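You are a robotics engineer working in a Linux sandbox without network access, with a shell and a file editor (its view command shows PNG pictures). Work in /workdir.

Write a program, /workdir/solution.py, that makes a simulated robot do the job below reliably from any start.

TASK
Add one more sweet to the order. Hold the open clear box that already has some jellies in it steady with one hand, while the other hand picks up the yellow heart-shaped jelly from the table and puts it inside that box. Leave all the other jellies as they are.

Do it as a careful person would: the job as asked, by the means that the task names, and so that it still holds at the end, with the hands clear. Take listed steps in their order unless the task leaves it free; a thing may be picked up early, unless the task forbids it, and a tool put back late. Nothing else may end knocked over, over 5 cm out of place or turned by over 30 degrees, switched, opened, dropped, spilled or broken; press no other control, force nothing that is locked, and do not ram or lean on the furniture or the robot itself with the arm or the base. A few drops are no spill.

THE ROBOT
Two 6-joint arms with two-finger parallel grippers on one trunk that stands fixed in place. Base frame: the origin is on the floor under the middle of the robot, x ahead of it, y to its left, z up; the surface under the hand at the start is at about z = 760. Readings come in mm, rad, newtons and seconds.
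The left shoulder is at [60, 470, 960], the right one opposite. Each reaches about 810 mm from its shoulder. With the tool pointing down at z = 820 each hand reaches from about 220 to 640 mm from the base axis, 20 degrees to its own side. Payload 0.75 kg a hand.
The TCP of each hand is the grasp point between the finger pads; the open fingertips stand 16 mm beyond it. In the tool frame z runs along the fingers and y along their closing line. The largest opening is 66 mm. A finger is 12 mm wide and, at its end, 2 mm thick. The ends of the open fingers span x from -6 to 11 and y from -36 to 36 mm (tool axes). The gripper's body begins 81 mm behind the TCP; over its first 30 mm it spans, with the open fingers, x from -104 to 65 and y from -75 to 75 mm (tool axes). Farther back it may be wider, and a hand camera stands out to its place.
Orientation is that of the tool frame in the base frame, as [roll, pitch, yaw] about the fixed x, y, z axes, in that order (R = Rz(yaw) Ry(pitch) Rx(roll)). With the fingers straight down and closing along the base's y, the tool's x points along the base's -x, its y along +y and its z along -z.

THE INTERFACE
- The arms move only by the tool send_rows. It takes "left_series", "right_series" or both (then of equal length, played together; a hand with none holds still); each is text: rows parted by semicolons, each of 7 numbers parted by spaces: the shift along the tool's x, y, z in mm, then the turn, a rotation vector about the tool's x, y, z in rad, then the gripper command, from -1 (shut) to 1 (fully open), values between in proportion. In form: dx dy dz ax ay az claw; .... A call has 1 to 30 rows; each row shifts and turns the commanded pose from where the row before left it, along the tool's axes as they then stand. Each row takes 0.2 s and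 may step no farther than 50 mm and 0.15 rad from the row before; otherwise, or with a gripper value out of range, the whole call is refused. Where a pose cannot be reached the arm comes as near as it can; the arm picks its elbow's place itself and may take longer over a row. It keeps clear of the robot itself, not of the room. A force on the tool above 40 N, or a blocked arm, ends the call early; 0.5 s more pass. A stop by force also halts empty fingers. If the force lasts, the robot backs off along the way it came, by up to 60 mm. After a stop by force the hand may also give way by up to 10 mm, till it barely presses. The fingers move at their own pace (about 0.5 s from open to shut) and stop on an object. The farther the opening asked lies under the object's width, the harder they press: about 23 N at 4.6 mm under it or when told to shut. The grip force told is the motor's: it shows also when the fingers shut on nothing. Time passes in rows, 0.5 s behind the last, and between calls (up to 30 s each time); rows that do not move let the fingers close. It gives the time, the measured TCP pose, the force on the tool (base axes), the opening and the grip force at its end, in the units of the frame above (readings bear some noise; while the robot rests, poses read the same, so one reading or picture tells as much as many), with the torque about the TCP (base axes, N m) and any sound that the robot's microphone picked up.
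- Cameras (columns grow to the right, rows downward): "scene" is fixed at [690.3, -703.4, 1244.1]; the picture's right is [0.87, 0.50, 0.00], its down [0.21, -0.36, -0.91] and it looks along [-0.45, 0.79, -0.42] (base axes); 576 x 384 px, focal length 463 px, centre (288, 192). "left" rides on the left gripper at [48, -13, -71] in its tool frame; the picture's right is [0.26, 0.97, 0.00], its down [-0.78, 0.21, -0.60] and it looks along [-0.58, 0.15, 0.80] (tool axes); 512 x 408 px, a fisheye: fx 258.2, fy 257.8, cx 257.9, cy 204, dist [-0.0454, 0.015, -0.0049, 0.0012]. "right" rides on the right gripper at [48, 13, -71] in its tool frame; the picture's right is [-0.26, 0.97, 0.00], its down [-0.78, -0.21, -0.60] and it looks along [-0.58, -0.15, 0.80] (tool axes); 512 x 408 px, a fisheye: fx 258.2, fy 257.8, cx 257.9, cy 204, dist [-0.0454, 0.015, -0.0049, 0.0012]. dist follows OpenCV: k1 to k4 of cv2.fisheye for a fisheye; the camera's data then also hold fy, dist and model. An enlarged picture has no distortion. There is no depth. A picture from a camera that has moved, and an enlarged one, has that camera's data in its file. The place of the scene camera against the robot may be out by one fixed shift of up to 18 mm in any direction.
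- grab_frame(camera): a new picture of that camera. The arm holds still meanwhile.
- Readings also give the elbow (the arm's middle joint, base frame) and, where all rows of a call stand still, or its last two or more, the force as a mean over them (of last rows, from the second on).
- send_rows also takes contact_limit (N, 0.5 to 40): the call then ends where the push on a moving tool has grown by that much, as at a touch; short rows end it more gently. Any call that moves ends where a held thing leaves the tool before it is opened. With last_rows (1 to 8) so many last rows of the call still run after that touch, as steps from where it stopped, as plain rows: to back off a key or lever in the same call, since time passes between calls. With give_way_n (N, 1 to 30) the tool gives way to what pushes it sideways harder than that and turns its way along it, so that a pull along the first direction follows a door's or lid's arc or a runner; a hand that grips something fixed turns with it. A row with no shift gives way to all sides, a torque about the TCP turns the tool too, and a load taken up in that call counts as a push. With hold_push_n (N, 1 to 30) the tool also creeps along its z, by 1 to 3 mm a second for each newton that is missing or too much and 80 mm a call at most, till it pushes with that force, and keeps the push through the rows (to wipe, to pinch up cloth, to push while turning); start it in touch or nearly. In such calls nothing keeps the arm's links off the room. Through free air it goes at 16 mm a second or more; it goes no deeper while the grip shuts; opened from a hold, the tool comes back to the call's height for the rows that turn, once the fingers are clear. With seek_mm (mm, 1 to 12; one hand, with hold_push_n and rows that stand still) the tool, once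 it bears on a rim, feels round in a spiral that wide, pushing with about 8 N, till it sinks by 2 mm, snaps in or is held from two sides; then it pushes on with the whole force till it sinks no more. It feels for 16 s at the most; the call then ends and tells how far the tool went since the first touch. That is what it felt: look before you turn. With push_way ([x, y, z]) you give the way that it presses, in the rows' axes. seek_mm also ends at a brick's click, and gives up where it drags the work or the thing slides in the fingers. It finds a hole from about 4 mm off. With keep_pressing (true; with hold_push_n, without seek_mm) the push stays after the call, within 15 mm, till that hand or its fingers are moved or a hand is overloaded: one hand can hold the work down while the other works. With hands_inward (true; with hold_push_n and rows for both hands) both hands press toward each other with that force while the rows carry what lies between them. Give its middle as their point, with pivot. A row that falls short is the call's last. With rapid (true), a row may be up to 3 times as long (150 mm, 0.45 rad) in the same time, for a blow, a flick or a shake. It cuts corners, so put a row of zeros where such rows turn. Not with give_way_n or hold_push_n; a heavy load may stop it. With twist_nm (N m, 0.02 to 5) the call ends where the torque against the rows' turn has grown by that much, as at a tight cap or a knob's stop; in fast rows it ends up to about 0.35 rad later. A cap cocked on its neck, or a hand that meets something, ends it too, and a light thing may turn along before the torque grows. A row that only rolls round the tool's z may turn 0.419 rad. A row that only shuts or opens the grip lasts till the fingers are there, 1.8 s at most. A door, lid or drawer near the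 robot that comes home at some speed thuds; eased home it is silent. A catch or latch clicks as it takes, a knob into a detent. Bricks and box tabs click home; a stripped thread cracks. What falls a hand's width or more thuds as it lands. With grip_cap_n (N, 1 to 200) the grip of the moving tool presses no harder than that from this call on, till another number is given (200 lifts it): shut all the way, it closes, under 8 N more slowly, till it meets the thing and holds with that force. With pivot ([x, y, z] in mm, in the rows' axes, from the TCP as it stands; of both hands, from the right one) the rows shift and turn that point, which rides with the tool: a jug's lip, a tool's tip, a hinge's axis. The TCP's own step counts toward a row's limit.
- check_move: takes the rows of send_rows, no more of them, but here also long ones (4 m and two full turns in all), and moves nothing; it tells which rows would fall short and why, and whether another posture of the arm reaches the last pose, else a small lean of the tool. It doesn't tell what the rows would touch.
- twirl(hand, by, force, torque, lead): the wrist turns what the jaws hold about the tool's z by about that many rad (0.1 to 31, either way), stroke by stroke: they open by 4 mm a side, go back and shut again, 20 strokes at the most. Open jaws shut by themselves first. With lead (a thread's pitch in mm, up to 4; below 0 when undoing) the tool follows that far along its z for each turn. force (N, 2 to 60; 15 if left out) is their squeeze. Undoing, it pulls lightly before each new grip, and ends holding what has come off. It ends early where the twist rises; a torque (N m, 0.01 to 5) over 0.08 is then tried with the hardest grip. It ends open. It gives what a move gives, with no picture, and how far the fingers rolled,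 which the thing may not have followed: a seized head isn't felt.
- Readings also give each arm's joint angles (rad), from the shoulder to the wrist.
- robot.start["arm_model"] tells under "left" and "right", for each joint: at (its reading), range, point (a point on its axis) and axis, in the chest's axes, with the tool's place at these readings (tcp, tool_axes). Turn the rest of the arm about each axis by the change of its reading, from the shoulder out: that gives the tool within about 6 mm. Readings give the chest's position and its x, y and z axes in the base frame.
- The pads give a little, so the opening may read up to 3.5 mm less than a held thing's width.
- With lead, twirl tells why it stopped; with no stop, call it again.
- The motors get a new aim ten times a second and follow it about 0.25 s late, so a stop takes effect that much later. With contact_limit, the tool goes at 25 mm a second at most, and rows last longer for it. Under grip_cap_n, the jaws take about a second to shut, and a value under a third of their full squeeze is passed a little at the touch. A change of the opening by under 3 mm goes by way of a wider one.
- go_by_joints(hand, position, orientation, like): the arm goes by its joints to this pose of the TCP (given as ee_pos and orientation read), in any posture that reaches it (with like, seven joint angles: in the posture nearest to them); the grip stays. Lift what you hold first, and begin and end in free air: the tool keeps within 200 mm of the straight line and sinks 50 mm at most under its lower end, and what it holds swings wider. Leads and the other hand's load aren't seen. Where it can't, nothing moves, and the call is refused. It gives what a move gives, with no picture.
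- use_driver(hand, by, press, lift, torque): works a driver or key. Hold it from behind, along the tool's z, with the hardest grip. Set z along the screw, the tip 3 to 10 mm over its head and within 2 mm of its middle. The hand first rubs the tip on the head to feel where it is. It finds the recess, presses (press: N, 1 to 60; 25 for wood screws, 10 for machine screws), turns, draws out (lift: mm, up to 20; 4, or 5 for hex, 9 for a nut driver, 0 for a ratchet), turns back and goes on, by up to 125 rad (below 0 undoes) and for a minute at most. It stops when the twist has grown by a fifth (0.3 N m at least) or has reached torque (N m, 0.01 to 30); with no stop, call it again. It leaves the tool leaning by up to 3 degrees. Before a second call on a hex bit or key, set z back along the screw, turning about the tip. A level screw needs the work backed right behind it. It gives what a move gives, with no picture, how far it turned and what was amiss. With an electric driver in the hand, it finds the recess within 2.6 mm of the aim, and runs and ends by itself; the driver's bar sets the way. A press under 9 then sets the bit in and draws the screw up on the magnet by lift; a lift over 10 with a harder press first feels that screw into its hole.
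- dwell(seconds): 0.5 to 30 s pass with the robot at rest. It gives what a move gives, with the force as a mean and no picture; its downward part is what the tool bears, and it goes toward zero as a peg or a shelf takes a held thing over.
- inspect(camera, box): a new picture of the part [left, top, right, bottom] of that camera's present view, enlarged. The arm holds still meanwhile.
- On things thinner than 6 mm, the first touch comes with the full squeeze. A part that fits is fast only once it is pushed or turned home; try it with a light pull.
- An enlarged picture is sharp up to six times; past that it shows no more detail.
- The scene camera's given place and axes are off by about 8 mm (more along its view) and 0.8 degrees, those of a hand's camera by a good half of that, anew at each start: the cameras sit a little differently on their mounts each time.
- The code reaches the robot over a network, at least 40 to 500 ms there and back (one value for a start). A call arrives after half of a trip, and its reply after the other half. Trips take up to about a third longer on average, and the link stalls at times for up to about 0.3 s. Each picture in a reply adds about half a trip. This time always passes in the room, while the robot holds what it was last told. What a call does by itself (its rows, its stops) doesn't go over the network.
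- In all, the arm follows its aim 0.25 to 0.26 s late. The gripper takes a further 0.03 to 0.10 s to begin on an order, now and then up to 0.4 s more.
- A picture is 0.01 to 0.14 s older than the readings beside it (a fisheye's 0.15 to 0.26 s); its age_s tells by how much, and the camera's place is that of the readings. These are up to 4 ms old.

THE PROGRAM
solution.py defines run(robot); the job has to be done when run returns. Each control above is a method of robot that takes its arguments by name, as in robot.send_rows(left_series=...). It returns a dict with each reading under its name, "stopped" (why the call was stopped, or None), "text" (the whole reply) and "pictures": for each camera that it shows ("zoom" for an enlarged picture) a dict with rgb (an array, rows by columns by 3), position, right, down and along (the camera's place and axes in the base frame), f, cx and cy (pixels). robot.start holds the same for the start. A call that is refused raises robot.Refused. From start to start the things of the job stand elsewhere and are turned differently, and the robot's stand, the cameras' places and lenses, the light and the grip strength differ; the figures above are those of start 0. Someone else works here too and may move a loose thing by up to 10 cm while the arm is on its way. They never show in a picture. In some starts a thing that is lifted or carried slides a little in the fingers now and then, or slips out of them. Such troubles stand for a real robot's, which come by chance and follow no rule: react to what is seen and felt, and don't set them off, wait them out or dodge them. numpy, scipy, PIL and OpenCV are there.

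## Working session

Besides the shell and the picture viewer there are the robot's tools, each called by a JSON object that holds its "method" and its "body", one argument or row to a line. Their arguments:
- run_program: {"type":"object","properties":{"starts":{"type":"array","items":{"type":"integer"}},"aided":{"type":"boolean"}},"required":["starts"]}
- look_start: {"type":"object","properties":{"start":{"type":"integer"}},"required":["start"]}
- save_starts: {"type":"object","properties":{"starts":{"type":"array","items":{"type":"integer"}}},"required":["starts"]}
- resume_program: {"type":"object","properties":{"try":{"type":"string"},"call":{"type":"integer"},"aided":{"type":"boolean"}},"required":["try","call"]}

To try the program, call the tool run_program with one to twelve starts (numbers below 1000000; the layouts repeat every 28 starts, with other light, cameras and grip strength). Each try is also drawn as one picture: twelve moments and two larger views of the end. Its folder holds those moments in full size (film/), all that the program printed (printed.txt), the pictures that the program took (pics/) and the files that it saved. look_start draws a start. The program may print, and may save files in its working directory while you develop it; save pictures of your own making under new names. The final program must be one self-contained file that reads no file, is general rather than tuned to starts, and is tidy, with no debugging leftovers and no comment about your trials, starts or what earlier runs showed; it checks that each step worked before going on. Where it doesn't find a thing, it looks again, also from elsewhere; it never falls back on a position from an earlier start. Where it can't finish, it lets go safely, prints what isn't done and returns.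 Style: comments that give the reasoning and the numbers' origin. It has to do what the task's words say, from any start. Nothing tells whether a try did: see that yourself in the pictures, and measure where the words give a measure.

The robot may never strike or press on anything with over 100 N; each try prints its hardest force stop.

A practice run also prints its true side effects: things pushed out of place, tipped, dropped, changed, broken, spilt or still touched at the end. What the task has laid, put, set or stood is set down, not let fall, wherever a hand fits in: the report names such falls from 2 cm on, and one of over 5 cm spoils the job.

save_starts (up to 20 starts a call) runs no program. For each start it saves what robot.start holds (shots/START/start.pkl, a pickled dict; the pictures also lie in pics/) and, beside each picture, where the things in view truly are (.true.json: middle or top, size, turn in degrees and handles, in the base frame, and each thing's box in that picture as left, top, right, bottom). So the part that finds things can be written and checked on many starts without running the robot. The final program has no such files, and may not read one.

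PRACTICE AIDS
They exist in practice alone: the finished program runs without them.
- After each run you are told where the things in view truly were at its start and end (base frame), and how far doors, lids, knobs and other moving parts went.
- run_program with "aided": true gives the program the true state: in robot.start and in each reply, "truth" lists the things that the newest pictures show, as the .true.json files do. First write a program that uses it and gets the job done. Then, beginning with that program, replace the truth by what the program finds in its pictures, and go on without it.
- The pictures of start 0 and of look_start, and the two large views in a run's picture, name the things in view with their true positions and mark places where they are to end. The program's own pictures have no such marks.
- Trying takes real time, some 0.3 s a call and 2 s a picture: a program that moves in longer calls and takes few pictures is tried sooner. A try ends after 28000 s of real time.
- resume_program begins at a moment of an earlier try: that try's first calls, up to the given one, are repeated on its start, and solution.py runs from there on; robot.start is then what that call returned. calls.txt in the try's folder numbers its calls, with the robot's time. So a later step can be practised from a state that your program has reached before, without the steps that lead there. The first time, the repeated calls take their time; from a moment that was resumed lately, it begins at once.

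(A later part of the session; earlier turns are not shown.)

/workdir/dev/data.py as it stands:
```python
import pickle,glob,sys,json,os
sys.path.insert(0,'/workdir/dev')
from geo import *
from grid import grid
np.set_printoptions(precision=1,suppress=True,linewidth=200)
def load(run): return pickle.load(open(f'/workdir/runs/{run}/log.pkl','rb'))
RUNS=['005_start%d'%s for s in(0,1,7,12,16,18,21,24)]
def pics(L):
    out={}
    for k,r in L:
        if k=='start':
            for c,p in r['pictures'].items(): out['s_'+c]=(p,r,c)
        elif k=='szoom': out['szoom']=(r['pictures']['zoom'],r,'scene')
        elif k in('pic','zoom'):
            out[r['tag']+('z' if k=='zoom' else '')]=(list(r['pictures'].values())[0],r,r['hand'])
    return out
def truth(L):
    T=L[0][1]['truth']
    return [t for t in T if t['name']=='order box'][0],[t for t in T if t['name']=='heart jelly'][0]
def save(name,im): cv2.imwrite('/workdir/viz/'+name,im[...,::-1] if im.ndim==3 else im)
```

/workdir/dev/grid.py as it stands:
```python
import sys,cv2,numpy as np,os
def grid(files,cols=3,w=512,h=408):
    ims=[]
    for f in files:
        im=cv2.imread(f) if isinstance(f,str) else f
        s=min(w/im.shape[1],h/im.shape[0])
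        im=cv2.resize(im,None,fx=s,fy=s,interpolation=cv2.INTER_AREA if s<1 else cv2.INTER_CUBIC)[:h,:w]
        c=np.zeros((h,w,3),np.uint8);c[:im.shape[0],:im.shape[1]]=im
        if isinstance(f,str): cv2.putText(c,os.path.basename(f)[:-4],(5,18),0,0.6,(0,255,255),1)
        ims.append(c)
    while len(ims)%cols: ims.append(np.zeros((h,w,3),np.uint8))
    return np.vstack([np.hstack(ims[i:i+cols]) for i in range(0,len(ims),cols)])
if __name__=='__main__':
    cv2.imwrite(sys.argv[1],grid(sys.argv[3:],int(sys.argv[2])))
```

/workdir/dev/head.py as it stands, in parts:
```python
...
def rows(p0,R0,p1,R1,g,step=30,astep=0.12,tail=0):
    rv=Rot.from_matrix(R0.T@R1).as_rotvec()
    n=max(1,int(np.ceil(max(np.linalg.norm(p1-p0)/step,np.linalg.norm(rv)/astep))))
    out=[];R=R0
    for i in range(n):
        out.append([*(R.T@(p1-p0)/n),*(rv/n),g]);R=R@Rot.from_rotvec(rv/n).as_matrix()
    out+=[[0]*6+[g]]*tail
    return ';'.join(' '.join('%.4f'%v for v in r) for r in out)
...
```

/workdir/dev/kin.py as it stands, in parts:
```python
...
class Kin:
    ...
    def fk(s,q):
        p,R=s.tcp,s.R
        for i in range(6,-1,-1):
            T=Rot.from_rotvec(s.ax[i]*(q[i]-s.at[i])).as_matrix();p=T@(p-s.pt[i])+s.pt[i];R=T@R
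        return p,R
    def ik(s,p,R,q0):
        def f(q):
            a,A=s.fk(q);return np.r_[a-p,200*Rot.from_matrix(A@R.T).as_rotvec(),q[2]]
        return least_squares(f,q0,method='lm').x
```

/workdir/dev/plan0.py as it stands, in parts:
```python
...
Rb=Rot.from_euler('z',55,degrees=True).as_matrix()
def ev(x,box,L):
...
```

```bash
cd /workdir; cat > dev/wrap.py <<'E'


# ---- development wrapper ----
import pickle as _pk, traceback as _tb
_core = run
class _Spy:
    def __init__(s, robot):
        s._r, s.log, s.start, s.Refused = robot, [('start', {}, robot.start)], robot.start, robot.Refused
    def __getattr__(s, n):
        f = getattr(s._r, n)
        def g(**k):
            r = f(**k); s.log.append((n, k, r)); return r
        return g
_F = None
def dbg(*a):
    with np.printoptions(precision=1, suppress=True, linewidth=200):
        print('[%d]' % (len(_S.log) - 1), *[round(x, 2) if isinstance(x, float) else x for x in a], file=_F, flush=True)
def run(robot):
    global _F, _S
    _F = open('dbg.txt', 'w'); _S = _Spy(robot)
    try: _core(_S)
    except Exception: print(_tb.format_exc()[-900:])
    finally: _pk.dump(_S.log, open('log.pkl', 'wb')); _F.close()
E
cat > /tmp/exp.py <<'E'
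import numpy as np
from scipy.spatial.transform import Rotation as Rot
def down(yaw,lean=0): return Rot.from_euler('yz',[lean,yaw]).as_matrix()@np.diag([-1.,1,-1])
class Arm:
    def __init__(s,robot,h):
        s.robot,s.h=robot,h;s.take(robot.start);s.cp,s.cR=s.p.copy(),s.R.copy()
    def take(s,r): s.p=np.array(r[s.h+'_ee_pos']);s.R=Rot.from_euler('xyz',r[s.h+'_orientation']).as_matrix()
    def go(s,p,R,step=20):
        w=Rot.from_matrix(s.cR.T@R).as_rotvec();d=p-s.cp;n=int(max(np.linalg.norm(d)/step,np.linalg.norm(w)/.12))+1;rows=[]
        for i in range(n):
            rows.append([*(s.cR.T@d/n),*(w/n),1]);s.cR=s.cR@Rot.from_rotvec(w/n).as_matrix()
        s.cp=np.array(p,float);rows+=[[0]*6+[1]]
        for i in range(0,len(rows),30):
            r=s.robot.send_rows(**{s.h+'_series':';'.join(' '.join('%.5f'%v for v in r) for r in rows[i:i+30])});s.take(r)
            if r['stopped']: dbg(r['stopped']);s.cp,s.cR=s.p.copy(),s.R.copy()
def run(robot):
    L,R=Arm(robot,'left'),Arm(robot,'right');rng=np.random.default_rng(0)
    R.go(np.array([300,-400,1000.]),down(0))
    L.go(L.cp,L.cR)
    L.go(np.array([330,100,1000.]),down(-1.9))
    Rt=down(np.radians(145),.25)
    def at(reach,z):
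        wz=z+200*np.cos(.25)-960;rr=np.sqrt(reach**2-wz**2)
        return np.array([60+rr*.47,470-rr*np.sqrt(1-.47**2),960+wz])+200*Rt[:,2]
    for rep in range(2):
        for reach in(540,575,590):
            for z in(1000,960,930,925,920,917,914): L.go(at(reach,z),Rt)
            for i in range(8): L.go(at(reach+rng.uniform(-5,5),930+rng.uniform(-12,12)),Rt)
        if rep==0:
            p=np.array([330,100,1000.])
            r=robot.go_by_joints(hand='left',position=list(p),orientation=list(Rot.from_matrix(Rt).as_euler('xyz')));L.take(r);L.cp,L.cR=p,Rt
            dbg(r['text'])
E
cat /tmp/exp.py dev/wrap.py > solution.py
```

```text
(no output)
```

{"method": "run_program", "body": {
  "starts": [0,18,5],
  "aided": true
}}

```text
start 0: the program ran to its end; ended at 113 s after 94 calls; force stops 0; side effects: none; picture: runs/007_start0/film.png
truly, at the start (base frame, mm): order box middle [430.0, -147.0, 808.0], turned 55.0 degrees; heart jelly middle [428.0, 112.0, 769.0]; flower jelly middle [367.0, -166.0, 793.0]; swirl jelly middle [367.0, -166.0, 774.0]; shell jelly middle [451.0, -166.0, 794.0]; daisy jelly middle [435.0, -96.0, 792.0]; flower jelly middle [406.0, -136.0, 772.0]; star jelly middle [413.0, -196.0, 773.0]; heart jelly middle [435.0, -96.0, 772.0]; rose jelly middle [453.0, -167.0, 773.0]; flower jelly middle [527.0, 29.0, 794.0]; ring jelly middle [457.0, -230.0, 774.0]; dahlia jelly middle [483.0, -124.0, 773.0]; barcode sticker middle [540.0, -195.0, 806.0], turned 62.0 degrees; ring jelly middle [527.0, 28.0, 774.0]; daisy jelly middle [497.0, -198.0, 772.0]
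truly, at the end (base frame, mm): order box middle [430.0, -147.0, 808.0], turned 55.0 degrees; heart jelly middle [428.0, 112.0, 769.0]; daisy jelly middle [435.0, -96.0, 792.0]; flower jelly middle [367.0, -166.0, 793.0]; heart jelly middle [435.0, -96.0, 772.0]; flower jelly middle [406.0, -136.0, 772.0]; swirl jelly middle [367.0, -166.0, 774.0]; shell jelly middle [451.0, -166.0, 794.0]; dahlia jelly middle [483.0, -124.0, 773.0]; rose jelly middle [453.0, -167.0, 773.0]; star jelly middle [413.0, -196.0, 773.0]; shell jelly middle [545.0, -25.0, 794.0]; flower jelly middle [527.0, 29.0, 794.0]; ring jelly middle [545.0, -25.0, 774.0]; flower jelly middle [528.0, -155.0, 772.0]; ring jelly middle [527.0, 28.0, 774.0]

start 18: the program ran to its end; ended at 131 s after 94 calls; force stops 1, the hardest at 40 N; side effects: none; picture: runs/007_start18/film.png
truly, at the start (base frame, mm): order box middle [430.0, -47.0, 808.0], turned 55.0 degrees; heart jelly middle [425.0, 149.0, 769.0]; flower jelly middle [367.0, -66.0, 793.0]; swirl jelly middle [367.0, -66.0, 774.0]; star jelly middle [413.0, -96.0, 773.0]; shell jelly middle [451.0, -66.0, 794.0]; ring jelly middle [457.0, -130.0, 774.0]; daisy jelly middle [435.0, 4.0, 792.0]; flower jelly middle [406.0, -36.0, 772.0]; rose jelly middle [453.0, -67.0, 773.0]; dessert fork middle [425.0, -255.0, 764.0], turned 76.0 degrees; flower jelly middle [527.0, 129.0, 794.0]; heart jelly middle [435.0, 4.0, 772.0]; barcode sticker middle [540.0, -95.0, 806.0], turned 62.0 degrees; daisy jelly middle [497.0, -98.0, 772.0]; ring jelly middle [527.0, 128.0, 774.0]
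truly, at the end (base frame, mm): order box middle [430.0, -47.0, 808.0], turned 55.0 degrees; heart jelly middle [425.0, 149.0, 769.0]; flower jelly middle [367.0, -66.0, 793.0]; shell jelly middle [451.0, -66.0, 794.0]; swirl jelly middle [367.0, -66.0, 774.0]; daisy jelly middle [435.0, 4.0, 792.0]; flower jelly middle [406.0, -36.0, 772.0]; star jelly middle [413.0, -96.0, 773.0]; rose jelly middle [453.0, -67.0, 773.0]; heart jelly middle [435.0, 4.0, 772.0]; ring jelly middle [457.0, -130.0, 774.0]; dahlia jelly middle [483.0, -24.0, 773.0]; daisy jelly middle [497.0, -98.0, 772.0]; barcode sticker middle [540.0, -95.0, 806.0], turned 62.0 degrees; flower jelly middle [528.0, -55.0, 772.0]; shell jelly middle [545.0, 75.0, 794.0]

start 5: the program ran to its end; ended at 110 s after 94 calls; force stops 0; side effects: none; picture: runs/007_start5/film.png
truly, at the start (base frame, mm): order box middle [480.0, -97.0, 808.0], turned 55.0 degrees; heart jelly middle [462.0, 227.0, 769.0]; flower jelly middle [417.0, -116.0, 793.0]; swirl jelly middle [417.0, -116.0, 774.0]; star jelly middle [463.0, -146.0, 773.0]; shell jelly middle [501.0, -116.0, 794.0]; flower jelly middle [456.0, -86.0, 772.0]; daisy jelly middle [485.0, -46.0, 792.0]; rose jelly middle [503.0, -117.0, 773.0]; ring jelly middle [507.0, -180.0, 774.0]; heart jelly middle [485.0, -46.0, 772.0]; dahlia jelly middle [533.0, -74.0, 773.0]; daisy jelly middle [547.0, -148.0, 772.0]; dessert fork middle [475.0, -305.0, 764.0], turned 76.0 degrees; barcode sticker middle [590.0, -145.0, 806.0], turned 62.0 degrees; flower jelly middle [578.0, -105.0, 772.0]
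truly, at the end (base frame, mm): order box middle [480.0, -97.0, 808.0], turned 55.0 degrees; heart jelly middle [462.0, 227.0, 769.0]; flower jelly middle [417.0, -116.0, 793.0]; swirl jelly middle [417.0, -116.0, 774.0]; daisy jelly middle [485.0, -46.0, 792.0]; flower jelly middle [456.0, -86.0, 772.0]; heart jelly middle [485.0, -46.0, 772.0]; shell jelly middle [501.0, -116.0, 794.0]; star jelly middle [463.0, -146.0, 773.0]; rose jelly middle [503.0, -117.0, 773.0]; dahlia jelly middle [533.0, -74.0, 773.0]; ring jelly middle [507.0, -180.0, 774.0]; daisy jelly middle [547.0, -148.0, 772.0]; flower jelly middle [578.0, -105.0, 772.0]; shell jelly middle [595.0, 25.0, 794.0]; flower jelly middle [577.0, 79.0, 794.0]
```

```bash
cd /workdir; cat runs/007_start18/dbg.txt | cut -c1-900; cat > dev/sysid.py <<'E'
import sys;sys.path.insert(0,'/workdir/dev')
from data import *;from kin import *
np.set_printoptions(precision=2)
def rows(t): return np.array([[float(v) for v in r.split()] for r in t.split(';')])
def chain(L,h,x):
    st=L[0][2];cp=np.array(st[h+'_ee_pos'])+x[:3];cR=Rot.from_rotvec(x[3:]).as_matrix()@Rot.from_euler('xyz',st[h+'_orientation']).as_matrix();out=[]
    for n,k,r in L[1:]:
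        if n=='go_by_joints': cp=np.array(k['position']);cR=Rot.from_euler('xyz',k['orientation']).as_matrix()
        elif h+'_series' in k:
            for w in rows(k[h+'_series']): cp=cp+cR@w[:3];cR=cR@Rot.from_rotvec(w[3:6]).as_matrix()
            if r['stopped']: cp=np.array(r[h+'_ee_pos']);cR=Rot.from_euler('xyz',r[h+'_orientation']).as_matrix()
        else: continue
        out.append((n,cp,cR,r))
    return out
for run in sys.argv[1:]:
    L=load(run);h='left';K=Kin(L[0][2],h);prev=np.array(L[0][2]['left_joint angles'])
    print(L[0][2]['left_ee_pos'],np.array(L[0][2]['left_orientation'])*100)
    for n,cp,cR,r in chain(L,h,np.zeros(6)):
        q=np.array(r[h+'_joint angles']);qc=K.ik(cp,cR,q);I=[0,1,3,4,5,6]
        p,R=K.fk(q);Jm=np.array([np.r_[(K.fk(q+1e-4*e)[0]-p)/1000,Rot.from_matrix(K.fk(q+1e-4*e)[1]@R.T).as_rotvec()]/1e-4 for e in np.eye(7)])
        tau=Jm@np.r_[r[h+'_contact_force'],r[h+'_moment']]
        print(n[:2],'%.2f'%q[3],'dq',np.degrees(q-prev)[[0,1,3]],'lag',np.degrees(qc-q)[I],'tau',tau[[0,1,3]],'F%d'%np.linalg.norm(r[h+'_contact_force']),'%.1f'%(cp[2]-p[2]),'S' if r['stopped'] else '');prev=q
E
python dev/sysid.py 007_start18
```

```text
[49] clock: 71.5
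left_ee_pos: [330.5, 98.2, 982.7]
left_orientation: [-3.124, -0.215, -0.618]
left_contact_force: [10.1, -16.7, 2.6]
left_moment: [0.14, 0.01, 0.05]
left_finger_gap: 66.0
left_gripper_force: 0.1
left_joint angles: [0.983, 0.232, 0.0, 1.541, -0.099, 1.173, -2.745]
left_elbow: [131.0, 364.0, 1237.9]
right_ee_pos: [299.8, -399.4, 999.7]
right_orientation: [3.133, -0.007, 3.138]
right_contact_force: [2.2, 1.1, 0.1]
right_moment: [-0.02, 0.0, -0.02]
right_finger_gap: 66.0
right_gripper_force: 0.0
right_joint angles: [0.278, -0.335, 0.0, 2.119, 0.01, 1.363, 0.278]
right_elbow: [19.0, -481.9, 1262.9]
chest position: [-0.0, 0.1, 959.8]
chest axes: [[1.0, 0.0, 0.0], [0.0, 1.0, 0.0], [0.0, 0.0, 1.0]]
[91] stopped in row 2 (left hand): the force on the tool passed its limit at 40 N (the readings are from after the stop); the commanded pose is now the measured one
[324.8, 141.6, 1040.7] [313.1  -0.8 314.2]
se 1.34 dq [ 0.    0.   -0.11] lag [ 0.03  0.04  0.04  0.01 -0.06  0.12] tau [0.14 0.33 1.08] F4 -0.5 
se 1.30 dq [ 2.69  6.7  -2.46] lag [ 0.1   0.61 -0.44 -0.04 -0.05 -0.11] tau [-0.26  2.49  6.71] F22 -2.6 
se 1.14 dq [ 8.08  6.53 -9.11] lag [ 0.1   0.46 -0.21  0.03 -0.31 -0.24] tau [-0.6   2.45  6.89] F23 -2.8 
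se 1.14 dq [ 0.11  4.58 -0.11] lag [-0.01  0.5  -0.1   0.15 -0.31 -0.08] tau [-0.86  0.22  3.48] F14 -4.0 
se 1.14 dq [0.11 3.21 0.  ] lag [-0.13  0.67 -0.11  0.23  0.01 -0.16] tau [-0.16 -2.62 -1.63] F5 -6.0 
se 1.14 dq [0.   0.52 0.  ] lag [-0.13  0.71 -0.11  0.2  -0.2  -0.09] tau [-0.27 -1.62 -0.09] F5 -6.2 
se 1.14 dq [0.  0.8 0. ] lag [-0.13  0.46 -0.11  0.17 -0.18 -0.07] tau [-0.85  0.26  2.85] F11 -3.8 
se 1.14 dq [0.   0.29 0.  ] lag [-0.13  0.51 -0.11  0.21 -0.28 -0.03] tau [-0.16  0.09  2.83] F11 -4.2 
se 1.14 dq [ 0.    0.29 -0.11] lag [-0.13  0.55  0.01  0.2  -0.21 -0.1 ] tau [-0.54 -0.13  2.43] F10 -5.4 
se 1.13 dq [ 0.    0.   -0.29] lag [-0.13 -0.28 -0.28  0.27  0.04 -0.28] tau [-0.7   3.22  6.13] F20 4.3 
se 1.16 dq [0.   0.   1.38] lag [-0.13 -1.01  0.81  0.18 -0.47 -0.05] tau [ 0.08 -2.4  -5.63] F19 5.4 
se 1.12 dq [-0.11  0.   -1.78] lag [-0.01 -1.56 -0.63  0.37  0.17 -0.38] tau [0.17 4.98 4.07] F10 18.6 
se 1.12 dq [ 0.11  0.   -0.11] lag [-0.13 -1.58  0.36  0.33 -0.17 -0.15] tau [ 0.54 -1.06 -5.25] F21 13.2 
se 1.13 dq [-0.11 -0.52  0.4 ] lag [-0.01 -1.77  0.23  0.35  0.26 -0.21] tau [ 0.1  -0.97 -6.62] F26 15.5 
se 1.13 dq [0.11 0.63 0.  ] lag [-0.13  0.74 -0.93  0.25 -0.1  -0.12] tau [-1.02  2.26  6.82] F23 -1.9 
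se 1.13 dq [ 0.    0.   -0.17] lag [-0.13  0.76 -0.93  0.26  0.05 -0.14] tau [-1.12  2.06  6.57] F23 -2.1 
se 1.12 dq [ 0.    0.   -0.11] lag [-0.13  0.08 -0.27  0.27  0.19 -0.16] tau [-0.29 -0.93 -1.01] F2 0.6 
se 0.84 dq [ -0.11   0.29 -16.39] lag [-0.01  0.55 -0.13  0.36 -0.13 -0.27] tau [-0.5   3.95  8.01] F32 -4.7 
se 0.84 dq [ 0.11  4.53 -0.11] lag [-0.13  0.32 -0.02  0.28 -0.38 -0.06] tau [-1.04  2.15  5.99] F24 -3.0 
se 0.83 dq [ 0.    3.15 -0.11] lag [-0.13  0.32  0.09  0.19 -0.69  0.09] tau [-0.99  3.99  8.07] F30 -3.4 
se 0.83 dq [ 0.    0.63 -0.06] lag [-0.13  0.21  0.14  0.18 -0.52  0.09] tau [-0.19  2.96  6.61] F25 -2.7 
se 0.83 dq [0.  0.4 0. ] lag [-0.13  0.32  0.14  0.16 -0.46  0.16] tau [-0.4   0.54  3.47] F15 -3.9 
se 0.83 dq [ 0.    0.29 -0.11] lag [-0.13  0.35  0.26  0.15 -0.54  0.08] tau [-0.79  1.07  3.89] F16 -4.8 
se 0.83 dq [0.   0.23 0.  ] lag [-0.13  0.43  0.26  0.14 -0.45  0.12] tau [-0.19 -0.23  2.08] F11 -5.7 
se 0.80 dq [ 0.    0.   -1.83] lag [-0.13 -0.11 -0.16  0.22  0.03 -0.22] tau [-0.69  4.49  7.39] F28 2.0 
se 0.84 dq [0.   0.   2.12] lag [-0.13 -1.68  1.16  0.17 -0.56  0.12] tau [ 0.64 -2.81 -6.82] F28 10.9 
se 0.86 dq [0.  0.  1.6] lag [-0.13 -1.78  1.11  0.12 -0.57  0.07] tau [ 0.38 -2.86 -6.94] F28 12.2 
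se 0.83 dq [ 0.   -0.11 -2.18] lag [-0.13 -0.92 -0.5   0.22  0.2  -0.3 ] tau [-0.43  5.07  6.  ] F19 12.2 
se 0.83 dq [0. 0. 0.] lag [-0.13 -0.44 -0.16  0.19 -0.38 -0.2 ] tau [-0.54  2.28  2.96] F8 5.8 
se 0.80 dq [ 0.   0.  -1.6] lag [-0.13 -0.62 -0.97  0.26  0.36 -0.28] tau [-0.61  4.74  6.06] F20 11.8 
se 0.81 dq [0.  0.  0.8] lag [-0.13 -0.87  0.21  0.22 -0.21 -0.08] tau [ 0.61 -3.44 -6.26] F24 7.9 
se 0.82 dq [0.   0.   0.29] lag [-0.13 -0.21 -0.09  0.2   0.01 -0.11] tau [ 0.28 -1.57 -2.22] F8 2.7 
se 0.67 dq [ 0.   -0.69 -8.71] lag [-0.13 -2.04 -0.71  0.4   0.31 -0.39] tau [0.09 5.54 3.67] F11 24.6 
se 0.66 dq [ 0.    1.6  -0.11] lag [-0.13  0.53 -0.6   0.36 -0.16 -0.04] tau [-0.42  2.65  6.21] F27 -2.0 
se 0.66 dq [ 0.11  2.98 -0.11] lag [-0.24  0.61 -0.49  0.31 -0.1   0.03] tau [0.08 1.22 3.62] F16 -3.6 
se 0.66 dq [0.   0.57 0.  ] lag [-0.24  0.54 -0.49  0.3  -0.2  -0.03] tau [-0.84  5.1   8.47] F34 -2.8 
se 0.66 dq [ 0.    0.52 -0.06] lag [-0.24  0.53 -0.44  0.29 -0.3  -0.03] tau [-0.1   2.82  6.22] F27 -3.0 
se 0.66 dq [0.   0.23 0.  ] lag [-0.24  0.6  -0.44  0.29 -0.31  0.01] tau [-0.54  2.15  5.23] F23 -3.7 
se 0.66 dq [ 0.    0.29 -0.11] lag [-0.24  0.62 -0.32  0.28 -0.09 -0.07] tau [0.07 0.16 2.5 ] F13 -4.8 
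se 0.70 dq [-0.11 -1.03  2.29] lag [-0.13 -2.04  0.28  0.3   0.29 -0.16] tau [ 0.6  -2.91 -7.99] F36 19.5 
se 0.66 dq [ 0.    0.   -2.12] lag [-0.13  0.61 -0.71  0.31  0.23 -0.22] tau [-0.72  4.9   8.59] F37 -2.6 
se 0.66 dq [ 0.    0.   -0.29] lag [-0.13 -0.97 -0.09  0.33  0.1  -0.36] tau [-0.52  4.85  6.16] F23 10.6 
se 0.59 dq [ 0.    1.83 -3.5 ] lag [-0.13  0.61 -0.63  0.34  0.21 -0.32] tau [-0.82  4.23  7.82] F37 -3.1 
se 0.65 dq [0.   0.17 2.92] lag [-0.13 -1.22 -0.24  0.31  0.05 -0.13] tau [ 0.23 -3.73 -7.27] F33 14.3 
se 0.64 dq [ 0.   -0.06 -0.29] lag [-0.13 -1.09 -0.15  0.31 -0.11 -0.14] tau [-0.48  5.23  6.03] F21 12.5 
se 0.67 dq [ 0.   -1.32  1.38] lag [-0.13 -2.01  0.17  0.32  0.26 -0.2 ] tau [ 1.05 -2.76 -7.89] F38 20.0 
se 0.68 dq [ 0.   -0.11  0.92] lag [-0.13 -1.94  0.55  0.3  -0.42 -0.06] tau [ 1.42 -2.25 -6.62] F33 17.4 
go 1.54 dq [ -5.79 -36.9   49.27] lag [-0.19 -2.28  0.16  0.11 -0.02 -0.08] tau [ 0.7  -0.63 -5.72] F19 17.2 
se 1.16 dq [  5.5   13.41 -22.  ] lag [ 0.16 -0.23 -1.19 -0.08  0.38  0.27] tau [-1.26  3.09  7.41] F25 8.9 
se 1.15 dq [ 0.17  4.58 -0.17] lag [-0.01 -0.19 -1.02 -0.01 -0.2   0.32] tau [-0.16  1.59  5.45] F18 8.0 
se 1.15 dq [ 0.    3.32 -0.11] lag [-0.01 -0.13 -0.91 -0.11 -0.17  0.24] tau [-0.68  0.7   3.83] F14 6.8 
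se 1.15 dq [0.   0.57 0.  ] lag [-0.01 -0.15 -0.91 -0.02 -0.15  0.14] tau [-1.04  0.62  3.91] F15 6.9 
se 1.15 dq [ 0.    0.8  -0.11] lag [-0.01 -0.4  -0.79 -0.05 -0.18  0.22] tau [-0.37  1.37  4.85] F17 8.7 
se 1.15 dq [ 0.    0.4  -0.11] lag [-0.01 -0.47 -0.68 -0.07 -0.28  0.26] tau [-0.38  2.1   6.46] F22 8.8 
se 1.15 dq [ 0.    0.11 -0.06] lag [-0.01 -0.25 -0.62 -0.09 -0.15  0.31] tau [ 0.02 -0.3   2.26] F10 6.3 
se 1.16 dq [ 0.   -0.97  0.97] lag [-0.01 -2.94  0.12  0.01  0.29  0.05] tau [ 0.67 -1.11 -6.75] F25 27.4 
se 1.13 dq [ 0.    0.8  -2.18] lag [-0.01 -0.47 -0.63 -0.   -0.05  0.09] tau [-0.96  2.95  7.39] F25 8.3 
se 1.12 dq [ 0.    0.57 -0.23] lag [-0.01 -0.35 -0.78 -0.02 -0.36  0.13] tau [-0.3   2.48  6.85] F23 8.3 
se 1.14 dq [0.  0.  1.2] lag [-0.01 -1.88  0.29 -0.06 -0.29  0.23] tau [ 0.1  -1.73 -5.12] F18 16.9 
se 1.14 dq [ 0.   -0.57  0.  ] lag [-0.01 -2.77 -0.18  0.04  0.02 -0.02] tau [ 0.04  1.38 -2.43] F14 27.8 
se 1.15 dq [0.   0.   0.52] lag [-0.01 -1.29  0.21 -0.08 -0.45  0.29] tau [ 0.57 -2.96 -4.81] F14 11.8 
se 1.15 dq [0. 0. 0.] lag [-0.01 -1.28 -0.51 -0.04  0.24  0.2 ] tau [-0.46  0.22 -0.08] F1 15.3 
se 1.16 dq [ 0.   -0.23  0.57] lag [-0.01 -2.81  0.2  -0.02  0.03  0.14] tau [ 0.5  -1.58 -7.07] F26 26.0 
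se 0.85 dq [ -0.11   0.92 -17.7 ] lag [ 0.1  -0.37 -0.99  0.19  0.27 -0.04] tau [-0.61  3.78  8.05] F32 9.3 
se 0.85 dq [ 0.11  4.47 -0.4 ] lag [-0.01 -0.54 -0.6   0.11 -0.32  0.35] tau [-0.62  2.73  6.36] F24 9.2 
se 0.84 dq [ 0.    2.92 -0.06] lag [-0.01 -0.31 -0.54  0.02 -0.12  0.2 ] tau [-0.62 -0.19  1.85] F9 6.6 
se 0.84 dq [0.   0.57 0.  ] lag [-0.01 -0.37 -0.54  0.01 -0.12  0.27] tau [-0.01 -0.16  2.18] F11 7.1 
se 0.84 dq [0.  0.4 0. ] lag [-0.01 -0.25 -0.54 -0.01 -0.35  0.21] tau [-0.28  0.54  3.46] F15 6.1 
se 0.84 dq [ 0.    0.63 -0.11] lag [-0.01 -0.57 -0.43 -0.02 -0.48  0.25] tau [-0.28  0.92  3.51] F14 8.9 
se 0.84 dq [0.   0.29 0.  ] lag [-0.01 -0.55 -0.43 -0.03 -0.56  0.29] tau [-0.49  2.82  6.76] F26 8.7 
se 0.86 dq [ 0.   -0.29  0.8 ] lag [-0.01 -3.   -0.04  0.02  0.28  0.1 ] tau [ 0.43 -2.44 -7.82] F33 31.0 
se 0.87 dq [ 0.   -1.03  0.57] lag [-0.01 -2.96 -0.04  0.03  0.3   0.05] tau [-0.11 -1.5  -6.45] F28 30.4 
se 0.86 dq [ 0.    0.23 -0.4 ] lag [-0.01 -0.57 -0.6  -0.02 -0.37  0.25] tau [-0.72  1.97  5.47] F21 9.7 
se 0.83 dq [ 0.    0.   -1.49] lag [-0.01 -1.75 -0.7   0.06  0.09 -0.08] tau [-0.77  4.44  5.99] F20 22.2 
se 0.84 dq [0.   0.   0.11] lag [-0.01 -2.45  0.33  0.05 -0.24 -0.03] tau [ 0.23 -2.57 -6.08] F25 23.4 
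se 0.84 dq [0.   0.   0.11] lag [-0.01 -0.93 -0.14  0.02 -0.48  0.11] tau [-0.63  2.    5.13] F20 10.8 
se 0.83 dq [ 0.   -0.11 -0.52] lag [-0.01 -1.84 -0.36  0.07 -0.05  0.02] tau [-0.68  4.93  6.35] F21 21.1 
se 0.79 dq [ 0.    1.43 -2.01] lag [-0.02 -0.81 -0.43  0.06 -0.32  0.06] tau [-0.75  4.13  8.06] F31 11.3 
se 0.67 dq [-0.11 -1.03 -7.22] lag [ 0.1  -3.01 -0.88  0.12  0.31  0.12] tau [0.39 5.31 3.72] F11 35.7 
se 0.67 dq [0.11 1.32 0.11] lag [-0.02 -0.16 -1.    0.08  0.24  0.31] tau [ 0.05 -1.84 -0.04] F6 7.4 
se 0.65 dq [ 0.    3.9  -0.97] lag [-0.02 -0.99 -0.03  0.03 -0.56  0.43] tau [-0.61  4.03  7.68] F32 11.2 
se 0.65 dq [ 0.    0.29 -0.11] lag [-0.02 -0.77  0.08  0.02 -0.31  0.38] tau [ 0.23 -0.03  1.75] F9 8.0 
se 0.65 dq [0.   0.29 0.  ] lag [-0.02 -0.56  0.08  0.01 -0.18  0.26] tau [ 0.18 -3.91 -3.24] F10 5.6 
se 0.65 dq [0.   0.4  0.17] lag [-0.02 -0.66 -0.09  0.   -0.19  0.3 ] tau [ 0.13 -1.6   0.31] F7 7.7 
se 0.65 dq [0.  0.4 0. ] lag [-0.02 -0.76 -0.09 -0.   -0.26  0.33] tau [-0.2   1.26  4.43] F22 8.9 
se 0.62 dq [ 0.   -0.06 -1.89] lag [-0.02 -1.12 -0.45  0.05  0.09  0.14] tau [-0.41  3.23  5.32] F23 14.6 
se 0.64 dq [-0.11  0.06  0.8 ] lag [ 0.1  -2.93  0.75  0.05 -0.27  0.22] tau [ 1.34 -3.28 -7.11] F33 26.9 
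se 0.65 dq [ 0.   -0.06  0.92] lag [ 0.1  -3.25  0.79  0.04 -0.55  0.29] tau [ 0.42 -3.11 -7.28] F35 30.2 
se 0.63 dq [ 0.    0.   -1.38] lag [ 0.1  -2.4  -0.37  0.06  0.02  0.1 ] tau [-0.46  5.17  5.62] F20 27.6 
se 0.69 dq [ 0.   -1.03  3.78] lag [ 0.06 -0.06  0.05  0.07 -0.04 -0.05] tau [-1.08  4.85  6.99] F27 0.3 S
se 0.58 dq [ 0.11 -0.17 -6.53] lag [-0.02 -0.21  0.35  0.08 -0.03 -0.08] tau [-0.56  5.2   7.3 ] F31 0.1 
se 0.70 dq [ 0.   -2.01  7.22] lag [-0.02 -2.01  0.78  0.01 -0.17 -0.04] tau [-0.   -3.6  -8.42] F39 16.6 
se 0.59 dq [ 0.    1.09 -6.47] lag [-0.02  1.01 -0.92  0.08  0.6  -0.22] tau [-0.95  5.4   8.56] F38 -5.8 
```

```bash
cd /workdir; sed -n '1,/return c1,c2,cj,reach/p' dev/plan0.py > /tmp/p1.py; cat >> /tmp/p1.py <<'E'
def toward(u,v,h,psi,box,L):
    c=np.array([u,v,h+17.]);S=Rb.T@(np.array([60,470,960])-[*box,760]);d=S-c;D=np.linalg.norm(d)
    lean=max(0,np.arccos(d[2]/D)-np.arccos(np.clip((D*D+215**2-L*L)/(2*D*215),-1,1)))
    ax=np.cross([0,0,1],d);ax/=np.linalg.norm(ax)
    e=(Rot.from_rotvec(ax*lean)*Rot.from_euler('z',90+psi,degrees=True)).as_euler('xyz',degrees=True)
    return [u,v,h,e[2]-90,e[1],e[0]]
for box,hs in(((480,-97),(2,)),((430,-147),(2,8,14)),((480,-197),(25,35,45))):
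  for L in(586,):
    for h in hs:
        def c(x):
            c1,c2,cj,r=ev([x[0],x[1],h,*x[2:]],box,L);return -min(c1,c2,cj)+3*max(0,-r)
        s=differential_evolution(c,[(-50,60),(50,95),(-60,60),(-5,45),(-30,30)],seed=1,maxiter=60,popsize=12,polish=False)
        print(box,L,h,s.x,np.array(ev([*s.x[:2],h,*s.x[2:]],box,L)))
        s=differential_evolution(lambda x:-min(ev(toward(x[0],x[1],h,x[2],box,L),box,L)[:3]),[(-50,60),(50,95),(-60,60)],seed=1,maxiter=40,popsize=12,polish=False)
        x=toward(*s.x[:2],h,s.x[2],box,L);print('    toward',np.array(x),np.array(ev(x,box,L)))
E
python /tmp/p1.py
```

```text
(480, -97) 586 2 [20.4 64.8 -1.7 15.1 -2.6] [5.3 5.3 5.3 0.1]
    toward [-11.7  69.2   2.    0.9  14.8   6. ] [2.3 2.3 2.3 2.3]
(430, -147) 586 2 [20.4 61.2 -1.9 21.7 -2.9] [1.8 1.7 1.7 0. ]
    toward [-19.1  64.8   2.    1.3  20.3  10.9] [-0.6 -0.6 -0.6  2. ]
(430, -147) 586 8 [20.  62.2 -2.5 19.3  1.2] [2.6 5.1 2.6 0. ]
    toward [20.1 60.6  8.  -8.4 18.5  5.3] [0.7 1.8 0.7 2.3]
(430, -147) 586 14 [ 1.5 59.1  1.3 22.4  4.3] [5.1 4.9 4.9 1.5]
    toward [12.7 59.2 14.  -3.9 19.2  7.3] [4.7 4.2 4.2 2.2]
(480, -197) 586 25 [16.9 50.1  2.6 44.4  9.3] [-8.7 -8.7 -0.7  0. ]
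    toward [19.4 50.  25.  -4.2 42.2 12.8] [-10.7 -10.5  -2.9   1.8]
(480, -197) 586 35 [ 8.5 50.   2.3 43.5 13.8] [-3.1 -3.   4.9  0.1]
    toward [11.6 50.  35.  -0.7 42.6 15.9] [-4.5 -4.5  2.6  1.6]
(480, -197) 586 45 [ 0.6 50.1 -0.4 42.7 19.3] [ 4.5  4.5 12.   0. ]
    toward [-0.3 50.6 45.   2.  43.4 18.8] [ 3.7  4.1 12.3  1.5]
```

```bash
cd /workdir; cat > /tmp/v.py <<'E'
import sys;sys.path.insert(0,'/workdir/dev')
from data import *
ims=[]
for r in RUNS:
    P=pics(load(r));ims.append(P['h835z'][0]['rgb'])
for s in range(16):
    st=pickle.load(open(f'shots/{s}/start.pkl','rb'));T=json.load(open(glob.glob(f'shots/{s}/pics/*left.true.json')[0]))['things']
    h=[t for t in T if t['name']=='heart jelly' and t['top_z']<783]
    if not h or 'box' not in h[0]: print(s,'none');continue
    b=h[0]['box'];c=((b[0]+b[2])//2,(b[1]+b[3])//2)
    ims.append(cv2.getRectSubPix(st['pictures']['left']['rgb'],(110,110),c))
save('a.png',grid(ims,8,220,220))
E
python /tmp/v.py; python dev/lag2.py | cut -c1-200; python /tmp/v.py
```

```text
005_start0 lag half [  nan  1.17  0.48 -0.06  0.18  0.12] mid [  nan -0.43  0.   -0.49 -0.1   0.17] tau half [  nan -2.62 -2.84 -0.03  0.6  -0.04]
005_start1 lag half [0.21 1.09 0.24  nan 0.11  nan] mid [ 0.07 -0.27 -0.2    nan  0.02   nan] tau half [ 0.02 -2.06 -2.1    nan -0.07   nan]
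005_start7 lag half [ nan 1.08 0.43 0.07 0.14 0.03] mid [  nan -0.52  0.12 -0.03 -0.32  0.13] tau half [  nan -2.55 -2.06  0.01  0.02  0.  ]
005_start12 lag half [0.19 1.14 0.42  nan 0.03 0.16] mid [ 0.19 -0.25 -0.16   nan  0.08  0.19] tau half [-0.11 -3.33 -4.17   nan  1.17 -0.04]
005_start16 lag half [ nan 0.96 0.68 0.   0.42 0.05] mid [  nan -0.05 -0.27  0.04  0.11  0.2 ] tau half [  nan -1.06 -2.17  0.14 -0.31 -0.03]
005_start18 lag half [0.19 1.31 0.1  0.17 0.04 0.09] mid [-0.02 -0.65  0.32 -0.3  -0.29  0.1 ] tau half [-0.15 -3.37 -3.11  0.07  0.34 -0.01]
005_start21 lag half [0.12 1.16 0.44  nan 0.29 0.2 ] mid [-0.11 -0.88  0.41   nan -0.21  0.21] tau half [ 1.3  -0.28 -3.92   nan  0.49 -0.04]
005_start24 lag half [ 0.2   0.91  0.54 -0.08  0.37  0.12] mid [ 0.05 -0.3   0.05 -0.19 -0.07  0.06] tau half [-0.16 -1.8  -2.18 -0.   -0.05  0.  ]
numpy/_core/fromnumeric.py:3860: RuntimeWarning: Mean of empty slice.
  return _methods._mean(a, axis=axis, dtype=dtype,
numpy/_core/_methods.py:144: RuntimeWarning: invalid value encountered in scalar divide
  ret = ret.dtype.type(ret / rcount)
```

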